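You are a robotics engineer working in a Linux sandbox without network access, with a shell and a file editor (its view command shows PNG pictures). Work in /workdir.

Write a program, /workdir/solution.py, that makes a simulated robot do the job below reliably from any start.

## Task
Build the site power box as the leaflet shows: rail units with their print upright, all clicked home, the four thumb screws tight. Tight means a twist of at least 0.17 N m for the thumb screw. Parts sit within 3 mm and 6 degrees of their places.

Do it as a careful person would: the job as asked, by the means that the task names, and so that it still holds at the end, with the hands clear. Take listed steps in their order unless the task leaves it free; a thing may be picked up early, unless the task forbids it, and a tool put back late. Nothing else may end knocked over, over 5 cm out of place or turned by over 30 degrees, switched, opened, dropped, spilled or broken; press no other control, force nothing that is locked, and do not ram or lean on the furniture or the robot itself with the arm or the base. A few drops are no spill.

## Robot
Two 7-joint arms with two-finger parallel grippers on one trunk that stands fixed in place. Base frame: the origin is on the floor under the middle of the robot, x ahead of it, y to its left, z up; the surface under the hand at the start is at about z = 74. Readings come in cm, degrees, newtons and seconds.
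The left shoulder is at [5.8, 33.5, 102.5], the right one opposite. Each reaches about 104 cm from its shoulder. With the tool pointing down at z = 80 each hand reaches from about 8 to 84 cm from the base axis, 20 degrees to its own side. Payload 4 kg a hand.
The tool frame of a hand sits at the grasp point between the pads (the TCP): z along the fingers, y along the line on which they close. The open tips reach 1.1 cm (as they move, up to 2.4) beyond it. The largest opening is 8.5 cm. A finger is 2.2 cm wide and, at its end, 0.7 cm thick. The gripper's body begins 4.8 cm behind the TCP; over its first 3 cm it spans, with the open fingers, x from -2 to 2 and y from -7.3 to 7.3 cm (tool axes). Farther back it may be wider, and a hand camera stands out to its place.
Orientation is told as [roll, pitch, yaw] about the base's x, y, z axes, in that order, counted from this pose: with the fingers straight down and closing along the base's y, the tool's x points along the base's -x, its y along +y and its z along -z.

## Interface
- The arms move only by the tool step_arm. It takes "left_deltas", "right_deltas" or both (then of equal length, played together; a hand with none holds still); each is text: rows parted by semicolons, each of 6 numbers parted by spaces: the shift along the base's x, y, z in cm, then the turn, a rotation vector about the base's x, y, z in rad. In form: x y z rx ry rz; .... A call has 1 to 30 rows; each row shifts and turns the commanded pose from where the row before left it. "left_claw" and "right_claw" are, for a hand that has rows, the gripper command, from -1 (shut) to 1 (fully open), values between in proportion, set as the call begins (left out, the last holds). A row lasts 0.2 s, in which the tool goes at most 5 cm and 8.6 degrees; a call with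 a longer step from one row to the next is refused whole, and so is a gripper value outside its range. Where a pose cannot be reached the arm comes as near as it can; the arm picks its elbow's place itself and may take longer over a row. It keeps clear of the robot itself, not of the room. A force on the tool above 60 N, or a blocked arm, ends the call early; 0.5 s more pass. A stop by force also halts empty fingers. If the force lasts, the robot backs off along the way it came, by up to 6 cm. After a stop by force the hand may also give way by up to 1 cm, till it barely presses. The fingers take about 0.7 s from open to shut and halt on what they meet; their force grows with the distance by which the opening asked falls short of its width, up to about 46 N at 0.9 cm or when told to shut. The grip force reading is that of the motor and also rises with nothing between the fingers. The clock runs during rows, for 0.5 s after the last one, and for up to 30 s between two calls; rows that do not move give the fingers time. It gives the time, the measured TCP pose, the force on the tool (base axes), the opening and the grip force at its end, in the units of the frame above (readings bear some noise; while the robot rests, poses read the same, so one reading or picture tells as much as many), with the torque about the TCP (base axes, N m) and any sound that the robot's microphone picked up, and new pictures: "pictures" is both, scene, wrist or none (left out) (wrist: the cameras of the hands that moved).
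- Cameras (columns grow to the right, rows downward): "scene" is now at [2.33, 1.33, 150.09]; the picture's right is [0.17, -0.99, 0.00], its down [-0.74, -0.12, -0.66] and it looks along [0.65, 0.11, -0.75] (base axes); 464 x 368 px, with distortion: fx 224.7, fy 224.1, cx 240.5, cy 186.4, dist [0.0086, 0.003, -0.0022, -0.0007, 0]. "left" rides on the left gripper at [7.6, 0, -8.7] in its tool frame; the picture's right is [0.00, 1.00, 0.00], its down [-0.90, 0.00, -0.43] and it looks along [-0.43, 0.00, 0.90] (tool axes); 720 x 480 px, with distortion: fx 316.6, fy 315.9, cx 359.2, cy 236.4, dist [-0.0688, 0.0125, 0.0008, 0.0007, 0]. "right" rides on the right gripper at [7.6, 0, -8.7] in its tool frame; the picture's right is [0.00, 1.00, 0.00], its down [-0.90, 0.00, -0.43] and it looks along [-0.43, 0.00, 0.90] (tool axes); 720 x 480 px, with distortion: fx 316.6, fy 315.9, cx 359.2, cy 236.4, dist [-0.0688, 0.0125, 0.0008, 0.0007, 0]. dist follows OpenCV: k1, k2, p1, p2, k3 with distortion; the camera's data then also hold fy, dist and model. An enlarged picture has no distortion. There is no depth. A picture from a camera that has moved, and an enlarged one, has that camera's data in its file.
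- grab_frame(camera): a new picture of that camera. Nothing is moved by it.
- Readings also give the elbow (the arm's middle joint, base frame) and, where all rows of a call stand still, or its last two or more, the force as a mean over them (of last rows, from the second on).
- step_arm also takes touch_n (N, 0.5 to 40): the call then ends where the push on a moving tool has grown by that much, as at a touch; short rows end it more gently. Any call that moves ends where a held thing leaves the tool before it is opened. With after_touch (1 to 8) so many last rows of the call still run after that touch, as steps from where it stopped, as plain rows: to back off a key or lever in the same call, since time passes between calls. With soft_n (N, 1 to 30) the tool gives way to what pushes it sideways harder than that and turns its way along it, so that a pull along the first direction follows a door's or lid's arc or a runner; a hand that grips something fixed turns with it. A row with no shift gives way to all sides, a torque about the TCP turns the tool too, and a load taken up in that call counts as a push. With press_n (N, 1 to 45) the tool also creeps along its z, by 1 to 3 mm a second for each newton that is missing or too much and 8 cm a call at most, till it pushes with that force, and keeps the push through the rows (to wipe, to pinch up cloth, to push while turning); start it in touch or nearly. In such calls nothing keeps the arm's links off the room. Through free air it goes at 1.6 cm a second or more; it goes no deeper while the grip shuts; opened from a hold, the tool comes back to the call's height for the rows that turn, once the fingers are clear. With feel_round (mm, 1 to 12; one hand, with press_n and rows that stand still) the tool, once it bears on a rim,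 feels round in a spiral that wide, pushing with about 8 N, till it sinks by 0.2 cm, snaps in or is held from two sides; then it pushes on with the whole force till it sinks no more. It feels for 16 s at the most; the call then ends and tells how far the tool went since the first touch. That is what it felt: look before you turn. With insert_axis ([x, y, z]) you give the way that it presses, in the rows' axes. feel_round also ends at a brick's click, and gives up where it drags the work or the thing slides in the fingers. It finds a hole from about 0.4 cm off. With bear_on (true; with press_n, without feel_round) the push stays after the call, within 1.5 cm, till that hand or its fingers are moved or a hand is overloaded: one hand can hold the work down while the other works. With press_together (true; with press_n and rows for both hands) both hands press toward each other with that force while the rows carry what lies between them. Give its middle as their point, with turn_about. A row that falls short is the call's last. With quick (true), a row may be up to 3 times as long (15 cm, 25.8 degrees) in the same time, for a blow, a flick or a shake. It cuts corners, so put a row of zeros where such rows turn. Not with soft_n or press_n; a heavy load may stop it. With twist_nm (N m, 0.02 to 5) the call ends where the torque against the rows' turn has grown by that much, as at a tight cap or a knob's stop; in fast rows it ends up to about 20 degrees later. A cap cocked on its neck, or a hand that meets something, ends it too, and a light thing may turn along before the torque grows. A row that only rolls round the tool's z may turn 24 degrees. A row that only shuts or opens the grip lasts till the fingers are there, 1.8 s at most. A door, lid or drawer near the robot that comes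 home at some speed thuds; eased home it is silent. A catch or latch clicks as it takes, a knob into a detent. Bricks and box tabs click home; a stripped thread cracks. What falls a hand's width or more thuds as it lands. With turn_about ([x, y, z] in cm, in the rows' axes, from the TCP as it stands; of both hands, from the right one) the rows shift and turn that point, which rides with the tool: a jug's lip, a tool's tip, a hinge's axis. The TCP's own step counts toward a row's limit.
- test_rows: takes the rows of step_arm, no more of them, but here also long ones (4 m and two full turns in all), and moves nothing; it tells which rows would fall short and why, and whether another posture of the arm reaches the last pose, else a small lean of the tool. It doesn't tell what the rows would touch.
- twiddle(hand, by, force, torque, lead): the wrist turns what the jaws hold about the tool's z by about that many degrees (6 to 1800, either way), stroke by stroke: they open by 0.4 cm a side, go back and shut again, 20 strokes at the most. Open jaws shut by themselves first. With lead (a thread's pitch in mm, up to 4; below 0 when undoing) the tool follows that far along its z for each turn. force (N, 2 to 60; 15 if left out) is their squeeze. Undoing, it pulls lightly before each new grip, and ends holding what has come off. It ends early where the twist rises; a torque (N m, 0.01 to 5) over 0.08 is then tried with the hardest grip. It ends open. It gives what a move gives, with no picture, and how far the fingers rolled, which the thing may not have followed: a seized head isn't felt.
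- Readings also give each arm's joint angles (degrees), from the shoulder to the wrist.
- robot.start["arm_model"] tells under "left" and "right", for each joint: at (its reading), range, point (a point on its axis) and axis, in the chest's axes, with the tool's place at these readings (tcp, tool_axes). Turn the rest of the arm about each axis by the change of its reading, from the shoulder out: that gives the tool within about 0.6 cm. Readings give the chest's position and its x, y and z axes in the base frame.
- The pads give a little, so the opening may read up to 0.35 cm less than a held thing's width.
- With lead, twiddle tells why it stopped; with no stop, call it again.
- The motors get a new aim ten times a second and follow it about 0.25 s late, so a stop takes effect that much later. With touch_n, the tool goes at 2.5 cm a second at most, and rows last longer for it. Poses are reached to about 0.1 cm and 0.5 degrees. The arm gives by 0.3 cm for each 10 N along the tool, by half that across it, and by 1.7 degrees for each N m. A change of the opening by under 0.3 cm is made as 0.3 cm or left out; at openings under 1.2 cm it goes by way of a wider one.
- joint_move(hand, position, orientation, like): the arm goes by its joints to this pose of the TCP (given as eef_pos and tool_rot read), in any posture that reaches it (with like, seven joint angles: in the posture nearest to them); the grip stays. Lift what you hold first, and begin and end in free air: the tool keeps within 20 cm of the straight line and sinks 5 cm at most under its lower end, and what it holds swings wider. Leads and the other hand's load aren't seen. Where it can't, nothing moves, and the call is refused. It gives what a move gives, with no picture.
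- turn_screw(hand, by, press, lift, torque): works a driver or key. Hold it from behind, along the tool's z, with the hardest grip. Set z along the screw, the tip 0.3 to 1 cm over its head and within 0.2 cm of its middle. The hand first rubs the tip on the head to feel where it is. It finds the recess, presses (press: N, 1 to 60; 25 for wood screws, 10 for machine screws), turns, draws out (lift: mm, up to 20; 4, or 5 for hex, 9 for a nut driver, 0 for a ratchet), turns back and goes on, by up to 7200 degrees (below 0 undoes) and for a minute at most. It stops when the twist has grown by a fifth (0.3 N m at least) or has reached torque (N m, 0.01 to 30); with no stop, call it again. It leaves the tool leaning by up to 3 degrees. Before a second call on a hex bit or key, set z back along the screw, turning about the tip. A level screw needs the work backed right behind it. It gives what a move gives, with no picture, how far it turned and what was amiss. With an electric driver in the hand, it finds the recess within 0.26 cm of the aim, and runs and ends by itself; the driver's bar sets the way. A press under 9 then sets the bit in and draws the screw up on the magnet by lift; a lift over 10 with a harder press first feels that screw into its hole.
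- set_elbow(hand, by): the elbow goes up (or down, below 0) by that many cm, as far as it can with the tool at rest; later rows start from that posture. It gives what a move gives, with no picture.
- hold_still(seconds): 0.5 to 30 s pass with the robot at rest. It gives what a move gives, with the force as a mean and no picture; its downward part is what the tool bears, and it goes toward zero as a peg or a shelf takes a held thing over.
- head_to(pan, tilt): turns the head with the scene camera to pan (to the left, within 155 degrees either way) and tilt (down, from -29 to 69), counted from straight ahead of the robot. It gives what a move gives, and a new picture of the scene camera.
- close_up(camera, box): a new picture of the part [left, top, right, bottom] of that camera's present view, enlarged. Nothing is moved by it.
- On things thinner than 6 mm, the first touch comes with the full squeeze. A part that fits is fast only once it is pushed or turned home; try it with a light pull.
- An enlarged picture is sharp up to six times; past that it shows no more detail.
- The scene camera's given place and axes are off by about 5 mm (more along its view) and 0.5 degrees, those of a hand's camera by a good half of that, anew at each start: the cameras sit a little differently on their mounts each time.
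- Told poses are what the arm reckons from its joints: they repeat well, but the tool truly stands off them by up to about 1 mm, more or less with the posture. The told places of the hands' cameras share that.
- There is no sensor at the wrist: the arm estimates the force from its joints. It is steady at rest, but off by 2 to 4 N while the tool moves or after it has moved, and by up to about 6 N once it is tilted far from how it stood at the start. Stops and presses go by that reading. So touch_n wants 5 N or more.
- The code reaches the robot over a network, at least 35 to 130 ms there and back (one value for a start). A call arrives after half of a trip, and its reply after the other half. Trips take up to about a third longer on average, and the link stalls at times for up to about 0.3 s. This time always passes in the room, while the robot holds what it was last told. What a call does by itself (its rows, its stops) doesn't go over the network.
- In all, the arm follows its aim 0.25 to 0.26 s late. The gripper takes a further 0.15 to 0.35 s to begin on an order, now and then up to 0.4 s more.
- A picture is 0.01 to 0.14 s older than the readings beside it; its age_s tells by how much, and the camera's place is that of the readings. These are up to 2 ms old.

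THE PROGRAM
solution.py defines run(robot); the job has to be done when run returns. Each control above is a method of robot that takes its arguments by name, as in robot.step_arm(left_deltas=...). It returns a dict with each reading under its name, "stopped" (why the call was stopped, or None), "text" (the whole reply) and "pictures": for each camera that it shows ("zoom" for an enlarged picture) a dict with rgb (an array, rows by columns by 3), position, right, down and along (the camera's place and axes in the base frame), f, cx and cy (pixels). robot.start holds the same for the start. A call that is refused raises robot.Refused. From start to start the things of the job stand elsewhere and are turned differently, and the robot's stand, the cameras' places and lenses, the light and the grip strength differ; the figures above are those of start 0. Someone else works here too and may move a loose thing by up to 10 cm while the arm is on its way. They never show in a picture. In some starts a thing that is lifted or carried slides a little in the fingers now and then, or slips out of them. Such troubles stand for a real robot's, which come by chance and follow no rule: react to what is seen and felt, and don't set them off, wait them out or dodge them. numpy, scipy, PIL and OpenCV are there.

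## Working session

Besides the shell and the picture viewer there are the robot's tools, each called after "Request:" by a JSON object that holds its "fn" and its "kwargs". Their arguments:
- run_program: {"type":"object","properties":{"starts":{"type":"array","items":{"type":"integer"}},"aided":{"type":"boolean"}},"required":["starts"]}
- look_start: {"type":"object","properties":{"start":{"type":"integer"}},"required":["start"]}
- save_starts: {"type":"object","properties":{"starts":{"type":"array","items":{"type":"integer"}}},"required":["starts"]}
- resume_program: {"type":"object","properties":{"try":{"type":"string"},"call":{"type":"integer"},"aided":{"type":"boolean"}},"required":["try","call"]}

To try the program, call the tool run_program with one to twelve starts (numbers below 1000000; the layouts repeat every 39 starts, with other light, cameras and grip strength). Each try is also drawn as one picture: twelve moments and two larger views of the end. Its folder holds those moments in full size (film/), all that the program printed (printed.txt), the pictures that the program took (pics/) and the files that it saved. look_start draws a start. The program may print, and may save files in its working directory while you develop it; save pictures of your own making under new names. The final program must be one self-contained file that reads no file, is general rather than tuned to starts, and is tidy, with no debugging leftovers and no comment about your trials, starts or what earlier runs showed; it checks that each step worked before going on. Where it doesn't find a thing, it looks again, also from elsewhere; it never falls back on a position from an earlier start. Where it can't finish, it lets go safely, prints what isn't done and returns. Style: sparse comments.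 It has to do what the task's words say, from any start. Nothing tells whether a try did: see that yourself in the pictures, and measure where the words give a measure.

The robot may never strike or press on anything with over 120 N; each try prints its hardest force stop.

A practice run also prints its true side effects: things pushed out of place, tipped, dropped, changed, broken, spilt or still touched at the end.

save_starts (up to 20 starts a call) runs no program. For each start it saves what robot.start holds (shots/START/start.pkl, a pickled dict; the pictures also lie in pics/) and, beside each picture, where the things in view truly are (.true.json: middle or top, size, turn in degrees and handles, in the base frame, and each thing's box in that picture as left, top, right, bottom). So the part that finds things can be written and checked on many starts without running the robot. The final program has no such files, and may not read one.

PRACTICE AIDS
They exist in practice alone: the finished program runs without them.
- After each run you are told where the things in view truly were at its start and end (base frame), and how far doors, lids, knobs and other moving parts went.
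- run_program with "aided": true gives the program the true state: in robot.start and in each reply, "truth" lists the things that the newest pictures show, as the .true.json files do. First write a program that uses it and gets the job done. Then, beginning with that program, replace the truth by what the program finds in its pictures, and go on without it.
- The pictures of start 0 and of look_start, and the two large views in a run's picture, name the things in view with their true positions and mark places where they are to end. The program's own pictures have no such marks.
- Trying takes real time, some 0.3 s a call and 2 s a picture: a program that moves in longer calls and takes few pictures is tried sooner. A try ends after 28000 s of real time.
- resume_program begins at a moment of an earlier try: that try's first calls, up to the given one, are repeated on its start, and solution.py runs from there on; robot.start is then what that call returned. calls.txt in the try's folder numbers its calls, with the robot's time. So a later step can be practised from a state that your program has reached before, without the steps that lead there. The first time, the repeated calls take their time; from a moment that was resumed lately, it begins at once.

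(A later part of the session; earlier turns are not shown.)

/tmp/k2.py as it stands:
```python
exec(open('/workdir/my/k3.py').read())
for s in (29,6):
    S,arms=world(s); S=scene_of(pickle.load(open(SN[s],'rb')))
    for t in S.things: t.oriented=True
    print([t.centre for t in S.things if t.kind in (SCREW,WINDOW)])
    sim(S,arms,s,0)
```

```bash
cd /workdir; cat src/50_plan.py src/30_scene.py
```

```text
# ---------------------------------------------------------------- planning

class Move(NamedTuple):
    """Take a thing with an arm and a grasp, and put it at a place: in an anchor's frame, on the table, or (None) wherever it can go."""
    cost: float
    thing: Thing
    arm: Arm = None
    grasp: Grasp = None
    place: np.ndarray = None
    anchor: Thing = None

    @property
    def goal(self):
        return self.place if self.anchor is None else self.anchor.pose @ self.place

    @property
    def tool(self):
        return self.thing.pose @ self.grasp.tool

    @contextmanager
    def shunned_on_failure(self):
        try:
            yield
        except Failed:
            self.thing.shunned.append((self.arm, self.grasp.family))
            raise


def upright(at):
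    return at[2, 2] > 0.9


def standoff(tool):
    return raised(backed(tool, 3), 5)


class Planner:
    """Finds the next move that brings one thing nearer to its seat in the case; a bold one also tries awkward ways."""

    def __init__(self, scene, arms, thing, seat, *ignored, bold=False):
        self.scene, self.arms, self.thing, self.kind, self.seat = scene, arms, thing, thing.kind, seat
        self.bold, self.steepest = bold or thing.astray, 76 if bold else 61
        self.grasps, self.relief = grasps_of(thing.kind, self.bold), scene.relief(thing, *ignored)

    def costs(self, at, wanted=True, lift=6.0, ease=45, steepest=None, slant=0.2):
        """What it costs each arm to hold the thing at a pose with each grasp."""
        tools = at @ self.grasps.tools
        chosen = np.flatnonzero(wanted & (tilt(tools) < (steepest or self.steepest)) & (np.abs(tools[:, 2, 1]) < slant))
        chosen = chosen[has_room(tools[chosen], self.grasps.widths[chosen], self.grasps.openings[chosen], self.relief, 0.1 * self.bold)]
        costs, tools = np.full((len(self.arms), len(tools)), np.inf), tools[chosen]
        for k, arm in enumerate(self.arms):
            costs[k, chosen] = arm.kinematics.strain(raised(tools[:, None], [0, lift])).mean(1) + (tilt(tools) / ease) ** 2 + 8 * tools[:, 2, 1] ** 2
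        return costs

    def leading(self, costs, count):
        """Marks the cheapest few grasps of each family."""
        costs, marked = costs.min(0), np.zeros(costs.shape[1], bool)
        for family in np.unique(self.grasps.families[np.isfinite(costs)]):
            members = np.flatnonzero((self.grasps.families == family) & np.isfinite(costs))
            marked[members[np.argsort(costs[members])[:count]]] = True
        return marked

    @cached_property
    def taking(self):
        tools = standoff(self.thing.pose @ self.grasps.tools)
        way = [np.minimum(distance(arm.aim, tools) / 8, 1) + np.minimum(angle(arm.aim, tools) / 60, 1) for arm in self.arms]
        lift = self.relief.lacking(self.thing.pose, bulk_points(self.kind), 3) + 1
        costs = self.costs(self.thing.pose, lift=lift, slant=0.72 if self.thing.astray else 0.2) + self.grasps.costs + np.array(way)
        for arm, family in self.thing.shunned:
            costs[self.arms.index(arm), self.grasps.families == family] += 4
        return costs

    def seating(self, place, wanted=True, anchor=None):
        at = (anchor or self.scene.case).pose @ place
        lift = self.relief.lacking(at, bulk_points(self.kind), 2)
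        sideways = np.degrees(np.arccos(-(at @ self.grasps.tools @ self.arms[0].mount)[:, 2, 2]))
        return self.costs(at, wanted, lift, *((45, None) if self.kind is SCREW else (18, 31 + 15 * self.bold))) + (np.maximum(sideways - 55, 0) / 12) ** 2

    def cheapest(self, costs, place, anchor=None):
        arm, grasp = np.unravel_index(costs.argmin(), costs.shape)
        return Move(costs[arm, grasp], self.thing, self.arms[arm], self.grasps[grasp], place, anchor)

    def direct(self):
        wanted = self.leading(self.taking, 4) if self.kind is SCREW else np.isfinite(self.taking).any(0)
        places = self.seat @ self.kind.same
        return min((self.cheapest(self.taking + self.seating(place, wanted), place, self.scene.case) for place in places), key=lambda m: m.cost)

    def onward(self, rest):
        """For each arm and grasp: the cost of the move after the thing has been put down in a rest."""
        if upright(rest) or self.kind is SCREW:
            wanted = np.abs((rest @ self.grasps.tools)[:, 2, 1]) < 0.2
            return np.min([self.seating(place, wanted) for place in self.seat @ self.kind.same], 0) + self.grasps.costs
        tools = self.kind.rests[0] @ self.grasps.tools
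        return np.tile(np.where(tilt(tools) < self.steepest, (tilt(tools) / 45) ** 2 + self.grasps.costs, np.inf), (len(self.arms), 1))

    def free_spots(self, rest, near, spots=None, away=None):
        """Poses on the table with room around them, and what each costs, the handiest first."""
        case = self.scene.case.former if self.scene.case.pose is None else self.scene.case.pose
        if spots is None:
            places = grid(*[middle + np.arange(7 - half, half - 7, 3.5) for middle, half in zip(self.scene.table, TABLE_HALF)], [0])
            spots = (pose(places)[:, None] @ yawed(heading(case) + np.arange(0, 360, 30)) @ rest).reshape(-1, 4, 4)
        points = apply(spots, bulk_points(self.kind))
        free, roomy = [self.relief.under(points, k).max(1) < TABLE_Z + Relief.MARGINS[k] + 0.05 for k in (2, 3)]
        extra = (distance(spots, near) + distance(spots, case)) / 30 + 1.5 * ~roomy
        if away is not None:
            free &= distance(spots[:, None], away).min(1) > 12 + self.kind.shape.radius
        nearest = np.flatnonzero(free)[np.argsort(extra[free])][:1500]
        return spots[nearest], extra[nearest]

    def stow(self, arm):
        """Where an arm can set down what it holds: in a rest, or else just as it hangs from the upright hand."""
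        hanging = self.kind.lowered(pose(rotation=DOWN) @ arm.hold)
        hanging = raised(hanging, max(0, TABLE_Z + 0.3 + fingertip(arm.grasp.width) - (hanging @ inv(arm.hold))[2, 3]))
        rests, moves = (self.kind.rests[self.kind is SCREW:, None] @ self.kind.alike).reshape(-1, 4, 4), []
        for rest, penalty in [(rest, 2 * (not upright(rest))) for rest in rests] + [(hanging, 15)]:
            spots, extra = self.free_spots(rest, arm.aim)
            tools = spots @ inv(arm.hold)
            costs = extra + penalty + arm.kinematics.strain(raised(tools, 3)) + (tilt(tools) / 45) ** 2 + angle(arm.aim, tools) / 60
            best = np.argsort(costs)[:100]
            best = best[(tilt(tools[best]) < 70) & has_room(tools[best], arm.grasp.width, arm.grasp.opening, self.relief, 0.1)]
            moves += [Move(costs[k], self.thing, arm, arm.grasp, spots[k]) for k in best[:1] if np.isfinite(costs[k])]
        if not moves:
            raise Failed(f"there is no room for the {self.kind.name}")
        return min(moves, key=lambda m: m.cost)

    def via(self, rest, spots=None, away=None):
        """The best move to a free spot on the table from which the thing can go on."""
        onward = self.onward(rest)
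        spots, extra = self.free_spots(rest, self.thing.pose, spots, away)
        legs, hopes = [], extra
        tips = backed(rest @ self.grasps.tools, -fingertip(self.grasps.widths))
        sound = (tilt(tips) < self.steepest) & (np.abs(tips[:, 2, 1]) < 0.2) & (tips[:, 2, 3] - 1.1 * np.abs(tips[:, 2, 0]) > TABLE_Z + Relief.MARGINS[0])
        for costs in (self.taking, onward):
            costs = np.where(sound, costs, np.inf)
            legs.append((costs, self.leading(costs, 8)))
            hope = np.full(len(spots), np.inf)
            for k, arm in enumerate(self.arms):
                best = np.flatnonzero(self.leading(costs[k:k + 1], 1))
                best = best[np.argsort(costs[k, best])[:8]]
                if len(best) and len(spots):
                    there = raised(spots[:, None] @ self.grasps.tools[best], 4)
                    hope = np.minimum(hope, (arm.kinematics.strain(there) + (tilt(there) / 45) ** 2 + costs[k, best]).min(1))
            hopes = hopes + hope
        best = Move(np.inf, self.thing)
        for k in np.argsort(hopes)[:120]:
            if hopes[k] > best.cost - 0.3 or not np.isfinite(hopes[k]):
                break
            first, second = [costs + self.costs(spots[k], wanted) for costs, wanted in legs]
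            best = min(best, self.cheapest(first + second.min() + extra[k], spots[k]), key=lambda m: m.cost)
        return best

    def drag(self):
        """Slides the thing under the shut fingertips to the nearest spot at which it can be taken."""
        thing, yaws = self.thing, heading(self.scene.case.pose) + np.arange(0, 360, 30)
        corners = apply(thing.pose, self.kind.shape.corners)
        top = corners[corners[:, 2] > corners[:, 2].max() - 0.05].mean(0)
        tools = backed(pose(top, (turn("z", yaws)[:, None] @ turn("y", spaced(-30, 30, 7.5)) @ DOWN).reshape(-1, 3, 3)), fingertip(0))
        tools = (raised(tools, 1.1 * np.abs(tools[:, 2, 0]))[:, None] @ pose(np.outer([0, -0.7, 0.7], X))).reshape(-1, 4, 4)
        for length in (3, 6, 10, 15):
            moves = []
            for direction in turn("z", yaws) @ X:
                way = pose(np.outer(spaced(0, length, 1.0), direction))
                on_table = np.all(np.abs((top + length * direction)[:2] - self.scene.table) < TABLE_HALF - 6)
                if on_table and self.relief.lacking(way[1:] @ thing.pose, self.kind.shape.surface(250)[0], 0).max() < 0.3:
                    paths, there = way[:, None] @ tools, way[-1] @ thing.pose
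                    clear = has_room(paths.reshape(-1, 4, 4), 0.0, 0.0, self.relief).reshape(len(way), -1).all(0)
                    efforts = np.where(clear, [arm.kinematics.strain(paths).max(0) + tilt(tools) / 10 for arm in self.arms], np.inf)
                    arm, k = np.unravel_index(efforts.argmin(), efforts.shape)
                    if np.isfinite(efforts[arm, k]):
                        touch = Grasp(inv(thing.pose) @ tools[k], 0.0, 0.0, 0.0, -1)
                        moves.append(Move(efforts[arm, k] + self.costs(there).min(), thing, self.arms[arm], touch, there))
            if moves and np.isfinite((best := min(moves, key=lambda m: m.cost)).cost):
                return best
        return Move(np.inf, thing)

    def move(self, earlier=None):
        """Straight to the seat if that can be done well, else by way of the table."""
        thing, kind = self.thing, self.kind
        direct = self.direct() if thing.pose[2, 2] > 0.2 or kind is SCREW else Move(np.inf, thing)
        if direct.cost < 12 + 4 * thing.handled and (thing.oriented or not thing.astray):
            return direct
        if earlier is not None and earlier.anchor is None and earlier.place is not None and earlier.grasp.width:
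            again = self.via(kind.settled(earlier.place), earlier.place[None])
            if again.cost < earlier.cost + 2:
                return again
        moves = [direct._replace(cost=direct.cost + 10 * (not thing.oriented))] + ([] if kind is SCREW else [self.via(kind.rests[0])])
        if min(m.cost for m in moves) > 28 and thing.astray:
            moves.append(self.cheapest(self.taking + 25, None))
        elif min(m.cost for m in moves) > 28 and not upright(thing.pose):
            moves.append(self.via(kind.lowered(thing.pose)))
        return min(moves, key=lambda m: m.cost)


def clearing_move(scene, arms, thing, seat, bold):
    """A move that takes away a neighbour which is in the way of a thing or of its seat, or None."""
    def possible(without):
        return np.isfinite(Planner(scene, arms, thing, seat, *without, bold=bold).move().cost)

    ends = np.array([thing.pose, scene.case.pose @ seat])
    loose = [t for t in scene.known if t is not thing and t.kind.holds]
    near = sorted(loose, key=lambda t: distance(ends, t.pose).min() - t.kind.shape.radius)[:5]
    if possible(near):
        for neighbour in [n for n in near if not possible([t for t in near if t is not n])] or near:
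            kind = neighbour.kind
            planner = Planner(scene, arms, neighbour, pose(dict(STEPS)[kind]), bold=bold)
            for rest in [kind.rests[0]] * (kind is not SCREW) + [kind.lowered(neighbour.pose)]:
                move = planner.via(rest, away=ends)
                if np.isfinite(move.cost):
                    return move


def next_move(scene, arms, things, seat, earlier=None):
    """The best next move for one of several like things; failing that, one that clears a neighbour away or drags a thing free."""
    for bold in (False, True):
        best = min((Planner(scene, arms, thing, seat, bold=bold).move(earlier) for thing in things), key=lambda m: m.cost)
        if np.isfinite(best.cost):
            return best
        for thing in things:
            if move := clearing_move(scene, arms, thing, seat, bold):
                return move
    best = min((Planner(scene, arms, thing, seat).drag() for thing in things), key=lambda m: m.cost)
    if np.isfinite(best.cost):
        return best
    raise Failed(f"no way to take the {things[0].kind.name}")


def best_stroke(scene, arms, screw, seat):
    """An arm and its clockwise stroke about a standing screw, as tool poses in the case's frame; the hand leans if it must."""
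    relief, choices = Relief(scene.table, scene.parts(screw)), []
    for arm, lean, height in itertools.product(arms, (0, 15, -15, 30, -30, 45, -45), (2.8, 3.1, 3.4)):
        turns = turn("z", np.arange(0, -540, -7.5)) @ turn("y", lean) @ DOWN
        local = backed(pose(apply(seat, (height + SCREW_TRAVEL) * Z), turns), fingertip(SCREW_HEAD) - 0.8)
        tools = scene.case.pose @ local
        strain = np.maximum(arm.kinematics.strain(tools), arm.kinematics.strain(raised(tools, 4)))
        for level, points in enumerate(hand_points(SCREW_HEAD + 0.8, SCREW_HEAD + 1)):
            strain[relief.lacking(tools, points, level) > 0] = np.inf
        for count in (7, 10, 13, 19, 25):
            costs = np.lib.stride_tricks.sliding_window_view(strain, count).max(1) + 70 / count + abs(lean) / 12 + 3 * height
            choices.append((costs.min() + (arm is not arms[0]), arm, local[costs.argmin():][:count:1 if lean else 3]))
    cost, arm, stroke = min(choices, key=lambda choice: choice[0])
    if not np.isfinite(cost):
        raise Failed("a thumb screw is out of reach")
    return arm, stroke


# ---------------------------------------------------------------- the table and what is on it

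LARGE = [[CASE], [COVER], [STRIP]]
SMALL = [OUTLETS + RAIL_UNITS, [BUSBAR, GLAND], [WINDOW], [SCREW]]
SURE, CONVINCING, BELIED = 0.72, 0.55, 0.4
UNSEEN = Shape([block("black", 3, 3, (0, 0.3))])


def table_middle(shot):
    """Finds the teal table top in the head camera's picture."""
    xs, ys = np.arange(0, 141.0), np.arange(-110, 111.0)
    points = apply(inv(camera_pose(shot)), grid(xs, ys, [TABLE_Z]))
    lens = np.array([[shot["f"], 0, shot["cx"]], [0, shot["fy"], shot["cy"]], [0, 0, 1.0]])
    pixels = cv2.projectPoints(points, np.zeros(3), np.zeros(3), lens, np.array(shot["dist"], float))[0]
    light = np.log(cv2.remap(np.asarray(shot["rgb"]), np.float32(pixels.reshape(len(xs), len(ys), 2)), None, cv2.INTER_LINEAR) + 5.0)
    hue = light[..., 1:] - light[..., :1]
    sample = hue[35:95, 60:170].reshape(-1, 2)
    sample = sample[(sample[:, 0] > 0.12) & (sample[:, 0] > sample[:, 1] - 0.15)]
    teal = np.exp(-(np.linalg.norm(hue - np.median(sample[sample[:, 1] > np.median(sample[:, 1])], 0), axis=-1) / 0.15) ** 4)
    cover = cv2.boxFilter(teal, -1, tuple(int(v) for v in 2 * TABLE_HALF[::-1]), borderType=cv2.BORDER_CONSTANT)
    i, j = np.unravel_index(cover.argmax(), cover.shape)
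    return np.array([xs[i], ys[j]]) - 0.5


class Scene:
    """What is believed about the things on the table."""

    def __init__(self, table):
        self.table, self.case, self.blocked = table, Thing(CASE), []
        self.things = [self.case, Thing(LEAFLET), Thing(STRIP)] + [Thing(kind) for kind, _ in STEPS]

    @property
    def known(self):
        return [t for t in self.things if t.pose is not None]

    @property
    def lost(self):
        return [t for t in self.things if t.pose is None]

    def parts(self, *but):
        return [part for t in self.known if t not in but for part in t.parts]

    def relief(self, *but):
        doubtful = [part for t in self.lost if t.former is not None for part in t.copy(t.former).parts]
        return Relief(self.table, self.parts(*but) + doubtful + self.blocked)

    def block(self, place):
        """Keeps away from a place at which something unseen was felt."""
        self.blocked.append((UNSEEN, pose(np.r_[place[:2, 3], TABLE_Z])))

    def align(self, pictures):
        """Corrects the table's middle by where the pictures show its edges."""
        offsets = spaced(-6, 6, 0.2)
        for axis in (0, 1):
            rim = grid(*[(-half, half) if k == axis else spaced(6 - half, half - 6, 2) for k, half in enumerate(TABLE_HALF)], [0])
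            along, scores = np.eye(3)[axis], 0
            points = np.r_[self.table, TABLE_Z] + rim + offsets[:, None, None] * along
            for picture in pictures:
                for reach in (-0.6, -0.2, 0.2, 0.6):
                    bare = likeness(picture.sample(picture.project(points + reach * np.sign(rim) * along)), 0)
                    scores -= np.sign(reach) * np.sum(bare * picture.shows(points, 15), 1)
            self.table[axis] += offsets[scores.argmax()]

    def find_leaflet(self, pictures):
        """The leaflet stands on the far half of the table and faces the robot."""
        places = np.r_[self.table, TABLE_Z] + grid(spaced(0, 25, 0.7), spaced(-40, 40, 1.0), [0])
        poses, evidence = pose(places, turn("z", -90)), Evidence(LEAFLET, pictures, self.parts(), self.table)
        leaflet = next(t for t in self.things if t.kind is LEAFLET)
        leaflet.pose = poses[np.concatenate([evidence.scores(part, 1500) for part in np.array_split(poses, 10)]).argmax()]
        fit(leaflet, pictures, self.parts(leaflet), blurs=(1.0, *ROUGH))
        leaflet.merit = judge(leaflet, pictures, self.parts(leaflet))

    def guesses(self, kind, count, pictures, single):
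        """Fitted poses of a kind among what the pictures leave unexplained, as (merit, thing)."""
        known, chosen, results = self.parts(), [], []
        seated, looks = self.case.seated * (kind is CASE), kind
        if seated:
            solids = kind.solids + [moved(solid, seat) for part, seat in seated for solid in part.solids]
            looks = Kind(kind.name, solids, colour="yellow" if COVER in dict(seated) else "floor")
        searches = [Search(looks, picture, known, self.table) for picture in pictures]
        spots = [(amount * (1 - 0.4 * np.abs(2 * np.divide(cell, s.own.shape) - 1).max() ** 4), k, cell)
                 for k, s in enumerate(searches) for amount, cell in s.spots(count + 3)]
        for _, k, cell in sorted(spots, reverse=True):
            place = searches[k].places[cell]
            if len(chosen) < 2 * count + 3 and sum(np.linalg.norm(place - other) < 0.7 * kind.shape.radius for other in chosen) < 2:
                chosen.append(place)
                for score, at in searches[k].best(cell):
                    guess = Thing(kind, at)
                    guess.seated = seated
                    inward = np.min(TABLE_HALF - np.abs(guess.centre[:2] - self.table))
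                    if score > 0 and inward > -0.5:
                        fit(guess, [pictures[k]], known)
                        shares = [exposure(guess, p, known) if p is pictures[k] or not single else 0 for p in pictures]
                        views = [p for p, share in zip(pictures, shares) if share > 0.3]
                        if views:
                            fit(guess, views, known, blurs=FINE)
                            likely = min(1, 0.4 + max(shares)) * (0.7 if guess.pose[2, 2] < -0.9 else 1) * (0.8 if inward < 1 else 1)
                            results.append((judge(guess, views, known) * likely, guess))
        return results

    def search(self, pictures, groups=(*LARGE, *SMALL), single=False, levels=(SURE, CONVINCING, CONVINCING)):
        """Looks for lost things on the table, large ones first, and takes the most convincing guesses first."""
        for group, least in itertools.product(groups, levels):
            wanted = [t.kind for t in self.lost if t.kind in group]
            guesses = [g for kind in dict.fromkeys(wanted) for g in self.guesses(kind, wanted.count(kind), pictures, single)]
            for merit, guess in sorted(guesses, key=lambda g: -g[0]):
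                thing = next((t for t in self.lost if t.kind is guess.kind), None)
                if thing and merit > least * guess.kind.plainness and not any(guess.overlaps(t) for t in self.known):
                    thing.astray, thing.trust, thing.merit = False, 1, merit
                    self.accept(thing, guess.pose, pictures)

    def trace(self, thing, pictures, around):
        """Where near a place the pictures hint at a lost thing."""
        known = self.parts()
        amount, spot = next(Evidence(thing.kind, pictures, known, self.table).spots(around, Relief(self.table, known), 1))
        return spot if amount > 0.7 and thing.kind.shape.radius < 10 else around

    def hunt(self, thing, pictures, around):
        """Looks near a place for a lost thing in any pose, also on top of others."""
        kind, known = thing.kind, self.parts()
        relief, evidence = Relief(self.table, known), Evidence(kind, pictures, known, self.table)
        spots = list(evidence.spots(around, relief, 3))
        found = [candidate for amount, spot in spots if amount >= 0.6 * spots[0][0] for candidate in evidence.poses(spot, relief)]
        starts = [at for _, at in sorted(found, key=lambda candidate: -candidate[0])[:12]]
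        if self.case.pose is not None:
            starts += [raised(self.case.pose @ pose(place), 0.4) for wanted, place in STEPS[len(self.case.seated):][:1] if wanted is kind]
        guesses = [Thing(kind, at) for at in starts]
        for guess in guesses:
            fit(guess, pictures, known, ANYHOW)
        guesses += [guess.copy(guess.pose @ pose(2 * kind.shape.centre * Z, turn("x", 180))) for guess in guesses if kind in (GLAND, WINDOW)]
        poses, merits = np.array([guess.pose for guess in guesses]), np.array([judge(guess, pictures, known) for guess in guesses])
        scores = evidence.scores(poses, 1000)
        merits *= (scores > 0.02) & (apply(poses, kind.shape.corners)[..., 2].min(1) > TABLE_Z - 0.5)
        best = np.argmax(merits + 0.5 * scores / max(scores.max(), 0.1) + 0.02 * poses[:, 2, 2])
        thing.merit, thing.score = merits[best], scores[best]
        if merits[best] > CONVINCING * kind.plainness:
            thing.astray, thing.trust = not kind.at_rest(poses[best]), 1
            self.accept(thing, poses[best], pictures)

    def recheck(self, pictures):
        """Takes back lost things that are still where they were; they are less readily doubted again."""
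        for thing in self.lost:
            trial, others = thing.copy(thing.former), self.parts()
            if thing.former is not None and (views := [p for p in pictures if exposure(trial, p, others) > 0.4]):
                thing.merit = self.refit(trial, views, others)
                if thing.merit > CONVINCING * thing.kind.plainness:
                    thing.trust += 1
                    self.accept(thing, trial.pose, views)

    def confirm(self, picture, focus, carried=()):
        """Refits the things near a point that the picture shows; those that it belies are lost."""
        for thing in self.known:
            if thing.kind is LEAFLET or np.linalg.norm(thing.centre - focus) > 13 + thing.kind.shape.radius:
                continue
            trial, others = thing.copy(thing.pose), self.parts(thing) + list(carried)
            share = exposure(thing, picture, others) * (2 if thing.kind.shape.radius > 10 else 1)
            if share > 0.35:
                thing.merit = self.refit(trial, [picture], others)
                if thing.merit * thing.trust < BELIED * thing.kind.plainness * min(1, share + 0.2):
                    self.lose(thing)
                elif share > 0.5 or thing is self.case:
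                    self.accept(thing, trial.pose, [picture], carried)
            elif share > 0.08 and thing is self.case:
                fit(trial, [picture], others, NUDGED * (0.3, 0.3, 1, 1, 1, 0.05), blurs=FINE)
                thing.put(trial.pose)

    @staticmethod
    def refit(thing, pictures, others):
        return refit(thing, pictures, others, *((ANYHOW / 5, ANYHOW / 2) if thing.astray else (NUDGED, NUDGED)))

    def accept(self, thing, at, pictures, carried=()):
        thing.put(at)
        thing.oriented |= orient(thing, [p for p in pictures if p.shows(thing.centre)], self.parts(thing) + list(carried))
        thing.put(thing.pose)

    def lose(self, thing, gone=False):
        """Gives up a thing's pose; unless it is known to be gone from there, that pose is checked again first."""
        thing.last, thing.former, thing.pose = thing.centre, None if gone else thing.pose, None
        thing.oriented = len(thing.kind.alike) <= len(thing.kind.same)

    def strangers(self, picture, carried=()):
        """Places on the table where the picture shows something unexplained."""
        search = Search(SCREW, picture, self.parts() + list(carried), self.table)
        inside = np.all(np.abs(search.places[..., :2] - self.table) < TABLE_HALF - 3, -1)
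        odd = cv2.erode(np.uint8(search.free & inside & (search.bare < 0.02)), np.ones((6, 6)), borderValue=0)
        count, _, stats, middles = cv2.connectedComponentsWithStats(odd)
        return [search.places[int(row), int(column)] for (column, row), size in zip(middles[1:], stats[1:, 4]) if size > 25]
```

```bash
cd /workdir; cat my/dbg.py my/e1.py my/f.sh my/k1.py my/k2.py my/k3.py my/sum.py my/build.sh my/ed.py my/e4.py my/drops.py
```

```text
# ======== DEBUG
import time, pickle, traceback, os, re
LOG = open("log.txt", "w")
def log(*a):
    print(*a, file=LOG, flush=True)
def fmt(m):
    return "%s t%.0f h%.0f" % (np.round(m[:3, 3], 2), np.degrees(np.arccos(min(1, abs(m[2, 2])))), heading(m))
def diff(a, b):
    d = inv(a) @ b
    return "%s %s" % (np.round(d[:3, 3], 2), np.round(np.degrees(rotvec(d[:3, :3])), 1))
NCALL, TRUTH, JOB = [0], [None], [None]
_call = Arm.call
def call(self, control, **arguments):
    if control == "joint_move": log("  joints", self.reading("joint angles"), "like", arguments.get("like"), np.round(arguments["position"]), np.round(arguments["orientation"]))
    reply = _call(self, control, **arguments)
    NCALL[0] += 1
    if reply.get("truth"): TRUTH[0] = reply["truth"]
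    opts = {k: (v.count(";") + 1 if isinstance(v, str) else np.round(v, 2).tolist()) for k, v in arguments.items() if k not in ("hand", "camera", "box")}
    extra = [l for l in reply["text"].split("\n") if not re.match(r"(left|right|chest|head|time_s)[_ :]", l) and l.strip() and l != reply["stopped"]]
    if control != "close_up":
        log("#%d %.0fs %s %s" % (NCALL[0], reply["time_s"], control[:5], " ".join("%s=%s" % (k.replace("left_", "L").replace("right_", "R"), v) for k, v in opts.items())),
            "| %s t%.0f F%s g%.2f" % (self.tool[:3, 3].round(2), tilt(self.tool), self.reading("wrist_force").round(0), self.gap),
            "STOP " + re.sub(r"stopped in row|\(\w+ hand\)|; the commanded pose now lies on the row's line, as far along as the tool got", "", reply["stopped"]).replace("the force on the tool changed by as much as was asked", "touch") if reply["stopped"] else "", " / ".join(extra)[:VERBOSE])
    return reply
VERBOSE = 400
Arm.call = call
def draw(p, things, name):
    im = p.rgb.copy()
    for t in things:
        if not p.shows(t.centre, -250): continue
        e = Edges(t, [q for o in things if o is not t for q in o.parts], p, .2)
        if not e.count: continue
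        near = (e.weights * np.exp(-(e.offsets / max(.06 / e.pixel, 1.3)) ** 2 / 2)).max(1)
        for u, n, c in zip(p.project(e.points), near, e.crease):
            cv2.circle(im, tuple((u * 16).round().astype(int)), 12, (0, 255, 255) if c else (255, 0, 255) if n > .15 else (255, 255, 0) if n > .04 else (255, 0, 0), -1, cv2.LINE_AA, 4)
    cv2.imwrite(name, im[..., ::-1], [1, 88])
_picture = Arm.picture
LAST = [None]
def picture(self, box, shadow=0.25):
    p = LAST[0] = _picture(self, box, shadow)
    p.call = NCALL[0]
    d = dict(png=cv2.imencode(".png", p.rgb)[1], told=p.told, f=p.focal, cx=p.middle[0], cy=p.middle[1], tool=self.tool, gap=self.gap, shadow=shadow, arm=self.name,
             held=self.held and KINDS.index(self.held.kind), hold=self.hold, planned=self.held and inv(self.grasp.tool), truth=TRUTH[0], snap=snapshot(JOB[0]))
    pickle.dump(d, open("p%03d.pkl" % NCALL[0], "wb"))
    return LAST[0]
Arm.picture = picture
def truth_error(t):
    if not TRUTH[0] or t.kind in (SCREW, WINDOW, STRIP, LEAFLET): return ""
    d = min([q for q in TRUTH[0] if t.kind.name.split()[0] in q["name"]] or TRUTH[0], key=lambda q: np.linalg.norm(q["centre"] - t.centre))
    return "e%s" % np.round(t.centre - d["centre"], 1)
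_look = Job.look
def look(self, arm, focus, *a):
    for t in self.scene.known: t.merit = None
    before, hold = {t: t.pose for t in self.scene.known}, arm.hold
    r = _look(self, arm, focus, *a)
    draw(LAST[0], self.scene.known + ([arm.held] if arm.held else []), "v%03d.jpg" % NCALL[0])
    log("  look v%03d" % NCALL[0], "odd", [o.round() for o in r], "; ".join("%s %.2f %s" % (t.kind.name[:6], t.merit, "LOST" if t.pose is None else "d%.2f%s %s" % (np.linalg.norm(t.centre - apply(p, t.kind.shape.centre)), "o" * t.oriented, truth_error(t))) for t, p in before.items() if t.merit is not None))
    if arm.held: log("  hold %.2f" % arm.held.merit, np.round(apply(arm.hold, arm.held.kind.shape.centre) - apply(hold, arm.held.kind.shape.centre), 2), np.round(np.degrees(rotvec(arm.hold[:3, :3] @ hold[:3, :3].T)), 1), truth_error(arm.held))
    return r
Job.look = look
_take = Job.take
def take(self, move):
    log("TAKE", move.thing.kind.name, move.arm.name, "cost %.1f w%.1f tilt %.0f/%.0f" % (move.cost, move.grasp.width, tilt(move.tool), -1 if move.place is None else tilt(move.goal @ move.grasp.tool)), fmt(move.thing.pose), "astray" * move.thing.astray, "->", "seat" if move.anchor else "any" if move.place is None else fmt(move.goal))
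    return _take(self, move)
Job.take = take
_drag = Job.drag
def drag(self, move):
    log("NOTE DRAG", move.thing.kind.name, move.arm.name, "t%.0f" % tilt(move.tool), fmt(move.thing.pose), "->", fmt(move.goal)); _drag(self, move)
Job.drag = drag
_init = Job.__init__
def init(self, robot):
    _init(self, robot); JOB[0] = self
Job.__init__ = init
_search, _lose = Scene.search, Scene.lose
def search(self, *a, **k):
    before = self.lost; _search(self, *a, **k)
    if 0 < len(before) < 8 and len(self.lost) < len(before): log("NOTE search@%d" % NCALL[0], " ".join("%s:%s" % (t.kind.name[:5], "-" if t.pose is None else "%.2f%s" % (t.merit, t.centre.round().astype(int))) for t in before))
_hunt, _recheck = Scene.hunt, Scene.recheck
def hunt(self, thing, pictures, around):
    t0 = time.process_time(); _hunt(self, thing, pictures, around)
    log("NOTE hunt@%d %s %.2f/%.2f" % (NCALL[0], thing.kind.name[:5], thing.merit, thing.score), "-" if thing.pose is None else "%s z%s%s %s" % (thing.centre.round(1), thing.pose[2, :3].round(1), "A" * thing.astray, truth_error(thing)), "%.0fs" % (time.process_time() - t0))
    pickle.dump(dict(kind=KINDS.index(thing.kind), around=around, calls=[p.call for p in pictures], pose=thing.pose), open("h%03d.pkl" % NCALL[0], "wb"))
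    for p in pictures: draw(p, self.known, "v%03d.jpg" % p.call)
def recheck(self, pictures):
    before = self.lost; _recheck(self, pictures)
    for t in before:
        if t.pose is not None: log("NOTE back@%d %s %.2f" % (NCALL[0], t.kind.name[:5], t.merit))
Scene.hunt, Scene.recheck = hunt, recheck
def lose(self, thing, gone=False):
    log("NOTE lost@%d %s %.2f" % (NCALL[0], thing.kind.name[:5], getattr(thing, "merit", None) or 0)); _lose(self, thing, gone)
Scene.search, Scene.lose = search, lose
_survey = Job.survey
def survey(self):
    _survey(self)
    log("SURVEY lost", [t.kind.name for t in self.scene.lost], "; ".join("%s %.2f%s %s" % (t.kind.name[:6], t.merit, "o" * t.oriented, np.round(t.centre).astype(int)) for t in self.scene.known))
    for a in self.arms: log(" cam", a.camera.gain.round(2), diff(np.eye(4), a.camera.correction))
Job.survey = survey
KINDS = [CASE, LEAFLET, STRIP] + [k for k, _ in STEPS]
def snapshot(job):
    s = job.scene
    return dict(table=s.table, active=job.active.name, seated=[(KINDS.index(k), p) for k, p in s.case.seated],
                things=[(KINDS.index(t.kind), t.pose, t.oriented, t.handled) for t in s.things], extra=[(t.astray, t.last, t.former) for t in s.things],
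                joints=[a.reading("joint angles") for a in job.arms], arms=[(a.camera.correction, a.camera.gain, a.mount, a.aim, a.opening) for a in job.arms], call=NCALL[0])
_advance = Job.advance
def advance(self, kind, seat):
    pickle.dump(snapshot(self), open("s%03d.pkl" % NCALL[0], "wb"))
    log("== %s at call %d cpu %.0f real %.0f" % (kind.name, NCALL[0], time.process_time(), time.time() - T0))
    return _advance(self, kind, seat)
Job.advance = advance
T0 = time.time()
def restore(robot, path):
    d = pickle.load(open(path, "rb"))
    first = pickle.load(open("/workdir/shots/0/start.pkl", "rb"))
    class R:
        start = {**first, **{k: v for k, v in robot.start.items() if k != "pictures"}}
        def __getattr__(self, k): return getattr(robot, k)
    job = Job(R())
    job.scene = Scene(d["table"]); job.scene.things = []
    for k, p, o, h in d["things"]:
        t = job.scene.case if KINDS[k] is CASE else Thing(KINDS[k])
        t.pose, t.oriented, t.handled = p, o, h
        job.scene.things.append(t)
    for t, e in zip(job.scene.things, d.get("extra", [])): t.astray, t.last, t.former = e
    job.scene.case.seated = [(KINDS[k], p) for k, p in d["seated"]]
    for a, v in zip(job.arms, d["arms"]): a.camera.correction, a.camera.gain, a.mount, a.aim, a.opening = v
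    job.active = job.arms[HANDS.index(d["active"])]
    NCALL[0] = d["call"]
    return job
def guarded(f):
    try: f()
    except Exception:
        log(traceback.format_exc()); print(traceback.format_exc().strip().split("\n")[-1])
    print("calls", NCALL[0], "cpu %.0f real %.0f" % (time.process_time(), time.time() - T0))
_run = run
def run(robot):
    guarded(lambda: _run(robot))
    job = JOB[0]
    def f():
        c = job.scene.case
        if c.pose is not None:
            p = job.overlook(c.centre, 30); draw(p, job.scene.known, 'end.jpg'); cv2.imwrite('end_raw.jpg', p.rgb[..., ::-1])
        job.park(job.active)
    guarded(f)
f () 
{ 
    awk -v a=$2 -v b=$3 '/^#/{split($1,x,"#"); n=x[2]+0} n>=a&&n<=b' runs/$1/log.txt | cut -c1-${4:-230}
}
import sys
ARGS=sys.argv[1:]
exec(open('/workdir/my/g3.py').read().replace("__name__=='__main__'","False"))
np.set_printoptions(suppress=True,linewidth=200,precision=1)
def state(run,call):
    d=pickle.load(open(f'/workdir/runs/{run}/s{call:03d}.pkl','rb')); S=scene_of(d)
    for t,e in zip(S.things,d['things']): t.handled=e[3]
    _,arms=world(int(run.split('start')[1])%39)
    for a,v,j in zip(arms,d['arms'],d['joints']):
        a.camera.correction,a.camera.gain,a.mount,a.aim,a.opening=v; a.readings[a.name+'_joint angles']=j; a.readings[a.name+'_finger_gap']=8.5
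    return S,arms,d
exec(open('/workdir/my/k1.py').read())
def why(S,arms,t,top=8):
    G=grasps_of(t.kind,True); R=S.relief(t); rows=[]
    lift=R.lacking(t.pose,bulk_points(t.kind),3)+1
    print(t.kind.name,t.centre,'local',apply(inv(S.case.pose),t.centre),'h',round(heading(t.pose@pose(rotation=turn('y',-90)))),'lift',lift)
    T=t.pose@G.tools; ok=(tilt(T)<76)&(np.abs(T[:,2,1])<.2)
    for f in np.unique(G.families[ok]):
        k=np.flatnonzero(G.families==f); k=k[G.openings[k]==G.openings[k].min()]
        room=np.array([R.lacking(T[k],pts,l) for l,pts in enumerate(hand_points(G.widths[k[0]],G.openings[k[0]]))]).T; i=room.max(1).argmin()
        st=[np.max([a.kinematics.strain(raised(T[k[i]],h)) for h in (0,lift)]) for a in arms]; st0=[a.kinematics.strain(T[k[i]]) for a in arms]
        rows.append((max(room[i].max(),0)+3*(min(st)>99),'w%.1f t%.0f z%s x%s lack %s strain %s %s'%(G.widths[k[0]],tilt(T[k[i]]),T[k[i],:3,2],T[k[i],:3,0],room[i].round(2).tolist(),np.array(st0),np.array(st))))
    for _,r in sorted(rows)[:top]: print('  ',r)
exec(open('/workdir/my/g4.py').read().replace("__name__=='__main__'","False"))
def why(S,arms,t,top=8):
    G=grasps_of(t.kind,True); R=S.relief(t); rows=[]
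    lift=R.lacking(t.pose,bulk_points(t.kind),3)+1
    print(t.kind.name,t.centre,'local',apply(inv(S.case.pose),t.centre),'h',round(heading(t.pose@pose(rotation=turn('y',-90)))),'lift',lift)
    T=t.pose@G.tools; ok=(tilt(T)<76)&(np.abs(T[:,2,1])<.2)
    for f in np.unique(G.families[ok]):
        k=np.flatnonzero(G.families==f); k=k[G.openings[k]==G.openings[k].min()]
        room=np.array([R.lacking(T[k],pts,l) for l,pts in enumerate(hand_points(G.widths[k[0]],G.openings[k[0]]))]).T; i=room.max(1).argmin()
        st=[np.max([a.kinematics.strain(raised(T[k[i]],h)) for h in (0,lift)]) for a in arms]; st0=[a.kinematics.strain(T[k[i]]) for a in arms]
        rows.append((max(room[i].max(),0)+3*(min(st)>99),'w%.1f t%.0f z%s x%s lack %s strain %s %s'%(G.widths[k[0]],tilt(T[k[i]]),T[k[i],:3,2],T[k[i],:3,0],room[i].round(2).tolist(),np.array(st0),np.array(st))))
    for _,r in sorted(rows)[:top]: print('  ',r)
SN=snaps()
def late(s,p,n=15):
    S=scene_of(pickle.load(open(SN[s],'rb'))); _,arms=world(s)
    t=min([t for t in S.known if t.kind is SCREW],key=lambda t:np.linalg.norm(t.centre[:2]-p))
    S.things=[o for o in S.things if o is t or not o.kind.holds or o.kind is WINDOW]; S.case.seated=[(k,pose(q)) for k,q in STEPS[:n]]
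    return S,arms,t
"""compact log summary: python my/sum.py RUN [from_call]"""
import sys,re
for run in sys.argv[1].split(','):
    first=int(sys.argv[2]) if len(sys.argv)>2 else 0
    n=0; out=''; print('###',run)
    for l in open(f'/workdir/runs/{run}/log.txt'):
        l=l.rstrip(); m=re.match(r'#(\d+)',l)
        if m: n=int(m[1])
        if n<first: continue
        if l.startswith('TAKE'):
            k=re.match(r'TAKE (.*) (left|right) cost (\S+) w(\S+) tilt (\S+)',l); out+='\n%d %s %s w%s %s%s'%(n,k[1][:5],k[2][0],k[4],k[5],'A'*('astray' in l)+'S'*('seat' in l))
        elif l.startswith('  hold'): out+=' h'+l[7:11]
        elif l.startswith('  proud'): out+=' p'+l[8:]
        elif l.startswith('FAILED'): out+=' !%d %s'%(n,l[7:60])
        elif l.startswith('SURVEY'): out+=l[:l.index(']')+1]
        elif l.startswith('NOTE'): out+=' '+l[5:]
        elif m:
            if 'heard' in l: out+=' '+re.search(r'heard: (\w+)',l)[1]
            if 'twist_nm' in l: out+=' T'+(re.search(r'STOP +(\d+)',l)[1] if 'STOP' in l else '-')
            elif 'STOP' in l and ': touch' not in l: out+=' STOP@%d %s'%(n,l[l.index('STOP')+5:][:70])
            if ' joint ' in l: out+=' J'
    print(out)
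cd /workdir; cat src/*.py "$@" > solution.py; python -c "import ast;ast.parse(open('solution.py').read())"
def sub(f,a,b):
    import glob
    f=glob.glob('/workdir/src/'+f+'*')[0] if f[0].isdigit() else '/workdir/'+f
    s=open(f).read(); assert s.count(a)==1,(f,s.count(a),a); open(f,'w').write(s.replace(a,b))
def between(f,a,b,new):
    import glob
    f=glob.glob('/workdir/src/'+f+'*')[0] if f[0].isdigit() else '/workdir/'+f
    s=open(f).read(); i=s.index(a); j=s.index(b,i+1) if b else len(s); open(f,'w').write(s[:i]+new+s[j:])
def run(robot):
    def f():
        job = restore(robot, '/workdir/runs/019_start41/s201.pkl')
        arm = job.arms[1]; arm.aim = arm.tool
        thing = next(t for t in job.scene.known if t.kind is LAMP)
        job.scene.things.remove(thing)
        arm.held, arm.hold = thing, inv(pose(6.8 * Z, turn("z", 180) @ DOWN))
        arm.grasp = Grasp(inv(arm.hold), 4.5, 5.6, 0, 0); arm.opening = 0
        log("NOTE", arm.reading("joint angles"))
        arm.swing(pose((42, -5, 101), turn("z", -89) @ DOWN), job.scene.relief())
        log("NOTE", arm.reading("joint angles"))
        arm.travel(pose((60, -3, 90), turn("z", -89) @ DOWN), job.scene.relief())
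        log("NOTE", arm.reading("joint angles"))
    guarded(f)
import glob,re,sys,collections
tot=collections.Counter(); dr=collections.Counter()
for r in sorted(glob.glob('/workdir/runs/0*_start*')):
    if int(r.split('/')[-1][:3]) not in map(int,sys.argv[1].split(',')): continue
    L=open(r+'/log.txt').read().split('\n'); n=0; out=[]; cur=None
    for i,l in enumerate(L):
        if l.startswith('TAKE'): cur=l; n+=1; kind=l.split()[1]; tot[kind]+=1; t0=None
        m=re.match(r'#(\d+) (\d+)s',l)
        if m and cur and t0 is None and 'claw=-1.0' in l: t0=int(m[2]); continue
        if m and 'held thing left' in l and cur and t0:
            dr[kind]+=1; out.append('%s#%s +%ds %s %s %s'%(kind[:5],m[1],int(m[2])-t0,re.search(r'w[\d.]+ tilt \S+',cur)[0],re.search(r'\| (\[.*?\])',l)[1],'THUD'*('thud' in ' '.join(L[i:i+5])))); cur=None
    print(r.split('/')[-1],n,' | '.join(out))
print({k:(dr[k],tot[k]) for k in tot})
```

```bash
cd /workdir; . my/f.sh; python my/sum.py 026_start160 480 | cut -c1-700 | tail -20; tail -30 runs/026_start160/log.txt | cut -c1-260; ls runs/026_start160/s*.pkl | tail -8
```

```text
### 026_start160
 T2
536 thumb l w2.2 0/0 h0.86
548 thumb l w2.2 45/45S h0.95 p0.03 stroke left 13 15.0 T2
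673 thumb l w2.2 45/45 h0.99
685 thumb l w2.2 45/45S h0.98 p-0.06 stroke left 9 0.0 T2 !758 no way to take the thumb screw !758 no way to take the thumb screw !762 no way to take the thumb screw !762 no way to take the thumb screw J !770 no way to take the thumb screw
#753 1606s step_ Ldeltas=8 | [57.09  1.81 83.32] t0 F[ 2.  1. -0.] g3.23  
#754 1607s step_ Ldeltas=1 Lclaw=-1.0 | [57.05  1.83 83.35] t0 F[-1. -1.  2.] g2.17  
#755 1608s step_ Ldeltas=8 twist_nm=0.22 | [57.06  1.84 83.35] t0 F[ 1.  1. -1.] g2.17 STOP  2 : the torque grew by the amount asked; the commanded pose is now the measured one 
#756 1609s step_ Ldeltas=1 Lclaw=-0.25 | [57.06  1.83 83.35] t0 F[ 2.  0. -1.] g3.23  
#757 1611s step_ Ldeltas=1 | [57.02  1.7  86.26] t0 F[2. 0. 1.] g3.23  
== thumb screw at call 757 cpu 219 real 2409
#758 1621s step_ Ldeltas=14 Lclaw=1.0 | [52.89 18.26 84.49] t8 F[ 0.  1. -0.] g8.51  
  look v759 odd [] case 0.88 d0.11o e[ 0. -0.  0.]; screw  0.82 d0.19o ; thumb  0.86 d0.12o 
FAILED no way to take the thumb screw
== thumb screw at call 759 cpu 235 real 2437
FAILED no way to take the thumb screw
#760 1637s step_ Ldeltas=5 Lclaw=1.0 | [ 51.76  15.16 103.58] t25 F[1. 1. 1.] g8.51  
#762 1641s step_ Ldeltas=4 Lclaw=1.0 | [ 41.34  18.29 103.55] t25 F[2. 2. 1.] g8.51  
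== thumb screw at call 763 cpu 245 real 2464
FAILED no way to take the thumb screw
== thumb screw at call 763 cpu 251 real 2471
FAILED no way to take the thumb screw
#764 1657s step_ Ldeltas=1 | [ 42.03  20.02 101.04] t25 F[2. 0. 1.] g8.51  
  joints [122.4  16.  111.4 122.4 -14.   39.5  -4.7] like [50.7, 11.5, -0.0, 106.3, 25.8, 48.7, -65.6] [ 42.   5. 101.] [  0.  25. 180.]
#765 1662s joint position=[42.0, 5.0, 101.0] orientation=[0.0, 25.0, 180.0] like=[50.7, 11.5, -0.0, 106.3, 25.8, 48.7, -65.6] | [ 41.98   4.92 100.94] t25 F[ 2.  1. -1.] g8.51  
#766 1664s step_ Ldeltas=5 Lclaw=1.0 | [ 51.69  15.14 103.55] t25 F[ 1.  0. -1.] g8.51  
#768 1667s step_ Ldeltas=4 Lclaw=1.0 | [ 41.28  18.29 103.63] t25 F[ 2.  1. -1.] g8.51  
== thumb screw at call 769 cpu 262 real 2504
#770 1678s step_ Ldeltas=7 Lclaw=1.0 | [52.99 18.36 84.62] t8 F[ 2. -1.  0.] g8.51  
  look v771 odd [] case 0.86 d0.06o e[ 0. -0.  0.]; screw  0.83 d0.17o ; thumb  0.86 d0.08o 
FAILED no way to take the thumb screw
#772 1690s step_ Ldeltas=10 Lclaw=1.0 | [ 36.02  48.02 104.99] t0 F[ 1. -1. -0.] g8.51  
#773 1690s step_ Rdeltas=2 Rclaw=1.0 | [ 36.02 -48.01 104.97] t0 F[-2.  1.  0.] g8.51  
#774 1693s step_ Ldeltas=11 Lclaw=1.0 | [62.85 15.13 97.56] t0 F[ 1.  0. -0.] g8.51  
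#776 1697s step_ Ldeltas=11 Lclaw=1.0 | [ 35.96  48.03 104.96] t0 F[ 1.  0. -1.] g8.51  
runs/026_start160/s560.pkl
runs/026_start160/s672.pkl
runs/026_start160/s684.pkl
runs/026_start160/s697.pkl
runs/026_start160/s757.pkl
runs/026_start160/s759.pkl
runs/026_start160/s763.pkl
runs/026_start160/s769.pkl
```

```bash
cd /workdir; . my/f.sh; python my/sum.py 026_start72 600 | cut -c1-700 | tail -20; tail -40 runs/026_start72/log.txt | cut -c1-260; ls runs/026_start72/s*.pkl | tail -8
```

```text
### 026_start72
 T2
626 thumb r w2.2 30/60S h0.98 p0.13 stroke right 9 0.0 T2
700 thumb l w2.2 30/30 h0.96
712 thumb l w2.2 45/45S h0.92 p0.08 stroke left 9 0.0 T2
786 thumb r w4.0 15/15 h0.89
798 thumb r w2.2 30/60S !804 the right arm finds no way h0.94
812 thumb r w2.2 30/60S !818 the right arm finds no way h0.92
830 thumb r w2.2 30/60S !836 the right arm finds no way h0.96
844 thumb r w2.2 30/60S !850 the right arm finds no way h0.91
862 thumb r w2.2 30/60S !868 the right arm finds no way h0.92
#850 1779s step_ Rdeltas=8 | [ 42.13  -5.02 101.07] t30 F[-1.  1.  0.] g2.15  
  joints [  10.3    7.8  -18.8  114.1  -22.6   34.5 -132.5] like [1.9, 23.1, -0.0, 118.8, -71.9, 65.6, 137.3] [ 42.  -5. 101.] [ -0.  60. -90.]
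  joints [  10.3    7.8  -18.8  114.1  -22.6   34.5 -132.5] like [-21.0, 25.5, 0.0, 114.2, -55.4, 79.5, 142.1] [ 42. -20. 101.] [ -0.  60. -90.]
  joints [  10.3    7.8  -18.8  114.1  -22.6   34.5 -132.5] like [1.6, 30.9, -0.0, 103.9, -68.8, 68.2, 130.1] [ 50.  -5. 101.] [ -0.  60. -90.]
FAILED the right arm finds no way
#851 1781s step_ Rdeltas=2 | [ 42.11  -4.94 102.5 ] t30 F[-1.  0. -1.] g2.15  
#852 1784s step_ Rdeltas=9 | [ 64.84 -11.41  78.86] t30 F[-1.  1.  2.] g2.15  
  look v853 odd [] case 0.89 d0.22o e[-0.   0.1  0. ]
  hold 0.91 [-0.07 -0.03 -0.09] [ 0.  -0.3 -0. ] 
#854 1785s step_ Rdeltas=1 | [ 64.7  -11.32  78.88] t30 F[-1.  1.  1.] g2.15  
#855 1787s step_ Rdeltas=2 touch_n=10 | [ 64.69 -11.28  76.9 ] t30 F[-2.  0.  5.] g2.15  
#856 1788s step_ Rdeltas=1 Rclaw=-0.23 | [ 64.72 -11.31  76.68] t30 F[-1.  1.  2.] g3.35  
#857 1789s step_ Rdeltas=2 | [ 64.71 -11.32  79.26] t30 F[-0.  0.  0.] g3.35  
#858 1794s step_ Rdeltas=19 Rclaw=1.0 | [ 46.66  10.26 103.68] t25 F[-1.  1.  1.] g8.50  
#860 1799s step_ Rdeltas=6 Rclaw=1.0 | [ 52.41  -9.47 103.68] t25 F[-1.  2.  1.] g8.50  
== thumb screw at call 861 cpu 316 real 2503
#862 1804s step_ Rdeltas=18 Rclaw=1.0 | [ 63.83 -12.53  84.51] t30 F[-2.  1.  1.] g8.50  
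  look v863 odd [] case 0.80 d0.18o e[0.1 0.1 0. ]; thumb  0.74 d0.09o 
TAKE thumb screw right cost 3.3 w2.2 tilt 30/60 [66.59 -7.76 75.1 ] t90 h-120  -> seat
#864 1810s step_ Rdeltas=2 Rclaw=-0.23 | [ 64.49 -11.17  80.77] t30 F[-1.  0.  2.] g3.31  
#865 1812s step_ Rdeltas=2 touch_n=12 | [ 64.68 -11.18  76.95] t30 F[-2.  0.  3.] g3.31  
#866 1814s step_ Rdeltas=1 Rclaw=-1.0 | [ 64.69 -11.19  76.93] t30 F[-1.  1.  2.] g2.15  
#867 1814s step_ Rdeltas=2 | [ 64.67 -11.2   78.46] t30 F[-1.  2. -0.] g2.15  
#868 1817s step_ Rdeltas=8 | [ 42.03  -5.07 101.05] t30 F[-0.  2.  0.] g2.15  
  joints [  18.8    7.2   -8.8  114.5  -26.2   35.4 -128.9] like [1.9, 23.1, 0.0, 118.7, -71.8, 65.6, 137.3] [ 42.  -5. 101.] [  0.  60. -90.]
  joints [  18.8    7.2   -8.8  114.5  -26.2   35.4 -128.9] like [-21.0, 25.6, 0.0, 114.2, -55.4, 79.5, 142.1] [ 42. -20. 101.] [  0.  60. -90.]
  joints [  18.8    7.2   -8.8  114.5  -26.2   35.4 -128.9] like [1.6, 30.9, 0.0, 103.9, -68.8, 68.2, 130.1] [ 50.  -5. 101.] [  0.  60. -90.]
FAILED the right arm finds no way
#869 1819s step_ Rdeltas=2 | [ 42.07  -5.02 102.54] t30 F[-0.  1.  0.] g2.15  
#870 1821s step_ Rdeltas=9 | [ 64.85 -11.38  78.89] t30 F[-1. -0.  2.] g2.15  
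  look v871 odd [] case 0.91 d0.17o e[-0.   0.1  0. ]
  hold 0.92 [ 0.05 -0.03 -0.04] [0.1 0.6 0.1] 
#872 1823s step_ Rdeltas=1 | [ 64.75 -11.3   78.94] t30 F[-0.  1.  1.] g2.15  
#873 1825s step_ Rdeltas=2 touch_n=10 | [ 64.78 -11.3   76.98] t31 F[-1.  2.  3.] g2.15  
#874 1826s step_ Rdeltas=1 Rclaw=-0.23 | [ 64.75 -11.34  76.75] t31 F[-1.  2.  1.] g3.35  
#875 1827s step_ Rdeltas=2 | [ 64.75 -11.35  79.29] t31 F[-1.  1. -0.] g3.35  
#876 1828s step_ Ldeltas=2 Lclaw=1.0 | [ 35.98  48.03 105.03] t0 F[ 0. -2.  0.] g8.50  
#877 1832s step_ Rdeltas=18 Rclaw=1.0 | [ 35.91 -48.06 105.01] t0 F[-1.  2.  1.] g8.50  
#878 1836s step_ Rdeltas=15 Rclaw=1.0 | [49.31 10.27 94.73] t25 F[-2.  0.  1.] g8.50  
#880 1840s step_ Rdeltas=15 Rclaw=1.0 | [ 35.97 -48.   104.96] t0 F[-0.  1.  2.] g8.50  
runs/026_start72/s711.pkl
runs/026_start72/s724.pkl
runs/026_start72/s784.pkl
runs/026_start72/s797.pkl
runs/026_start72/s811.pkl
runs/026_start72/s829.pkl
runs/026_start72/s843.pkl
runs/026_start72/s861.pkl
```

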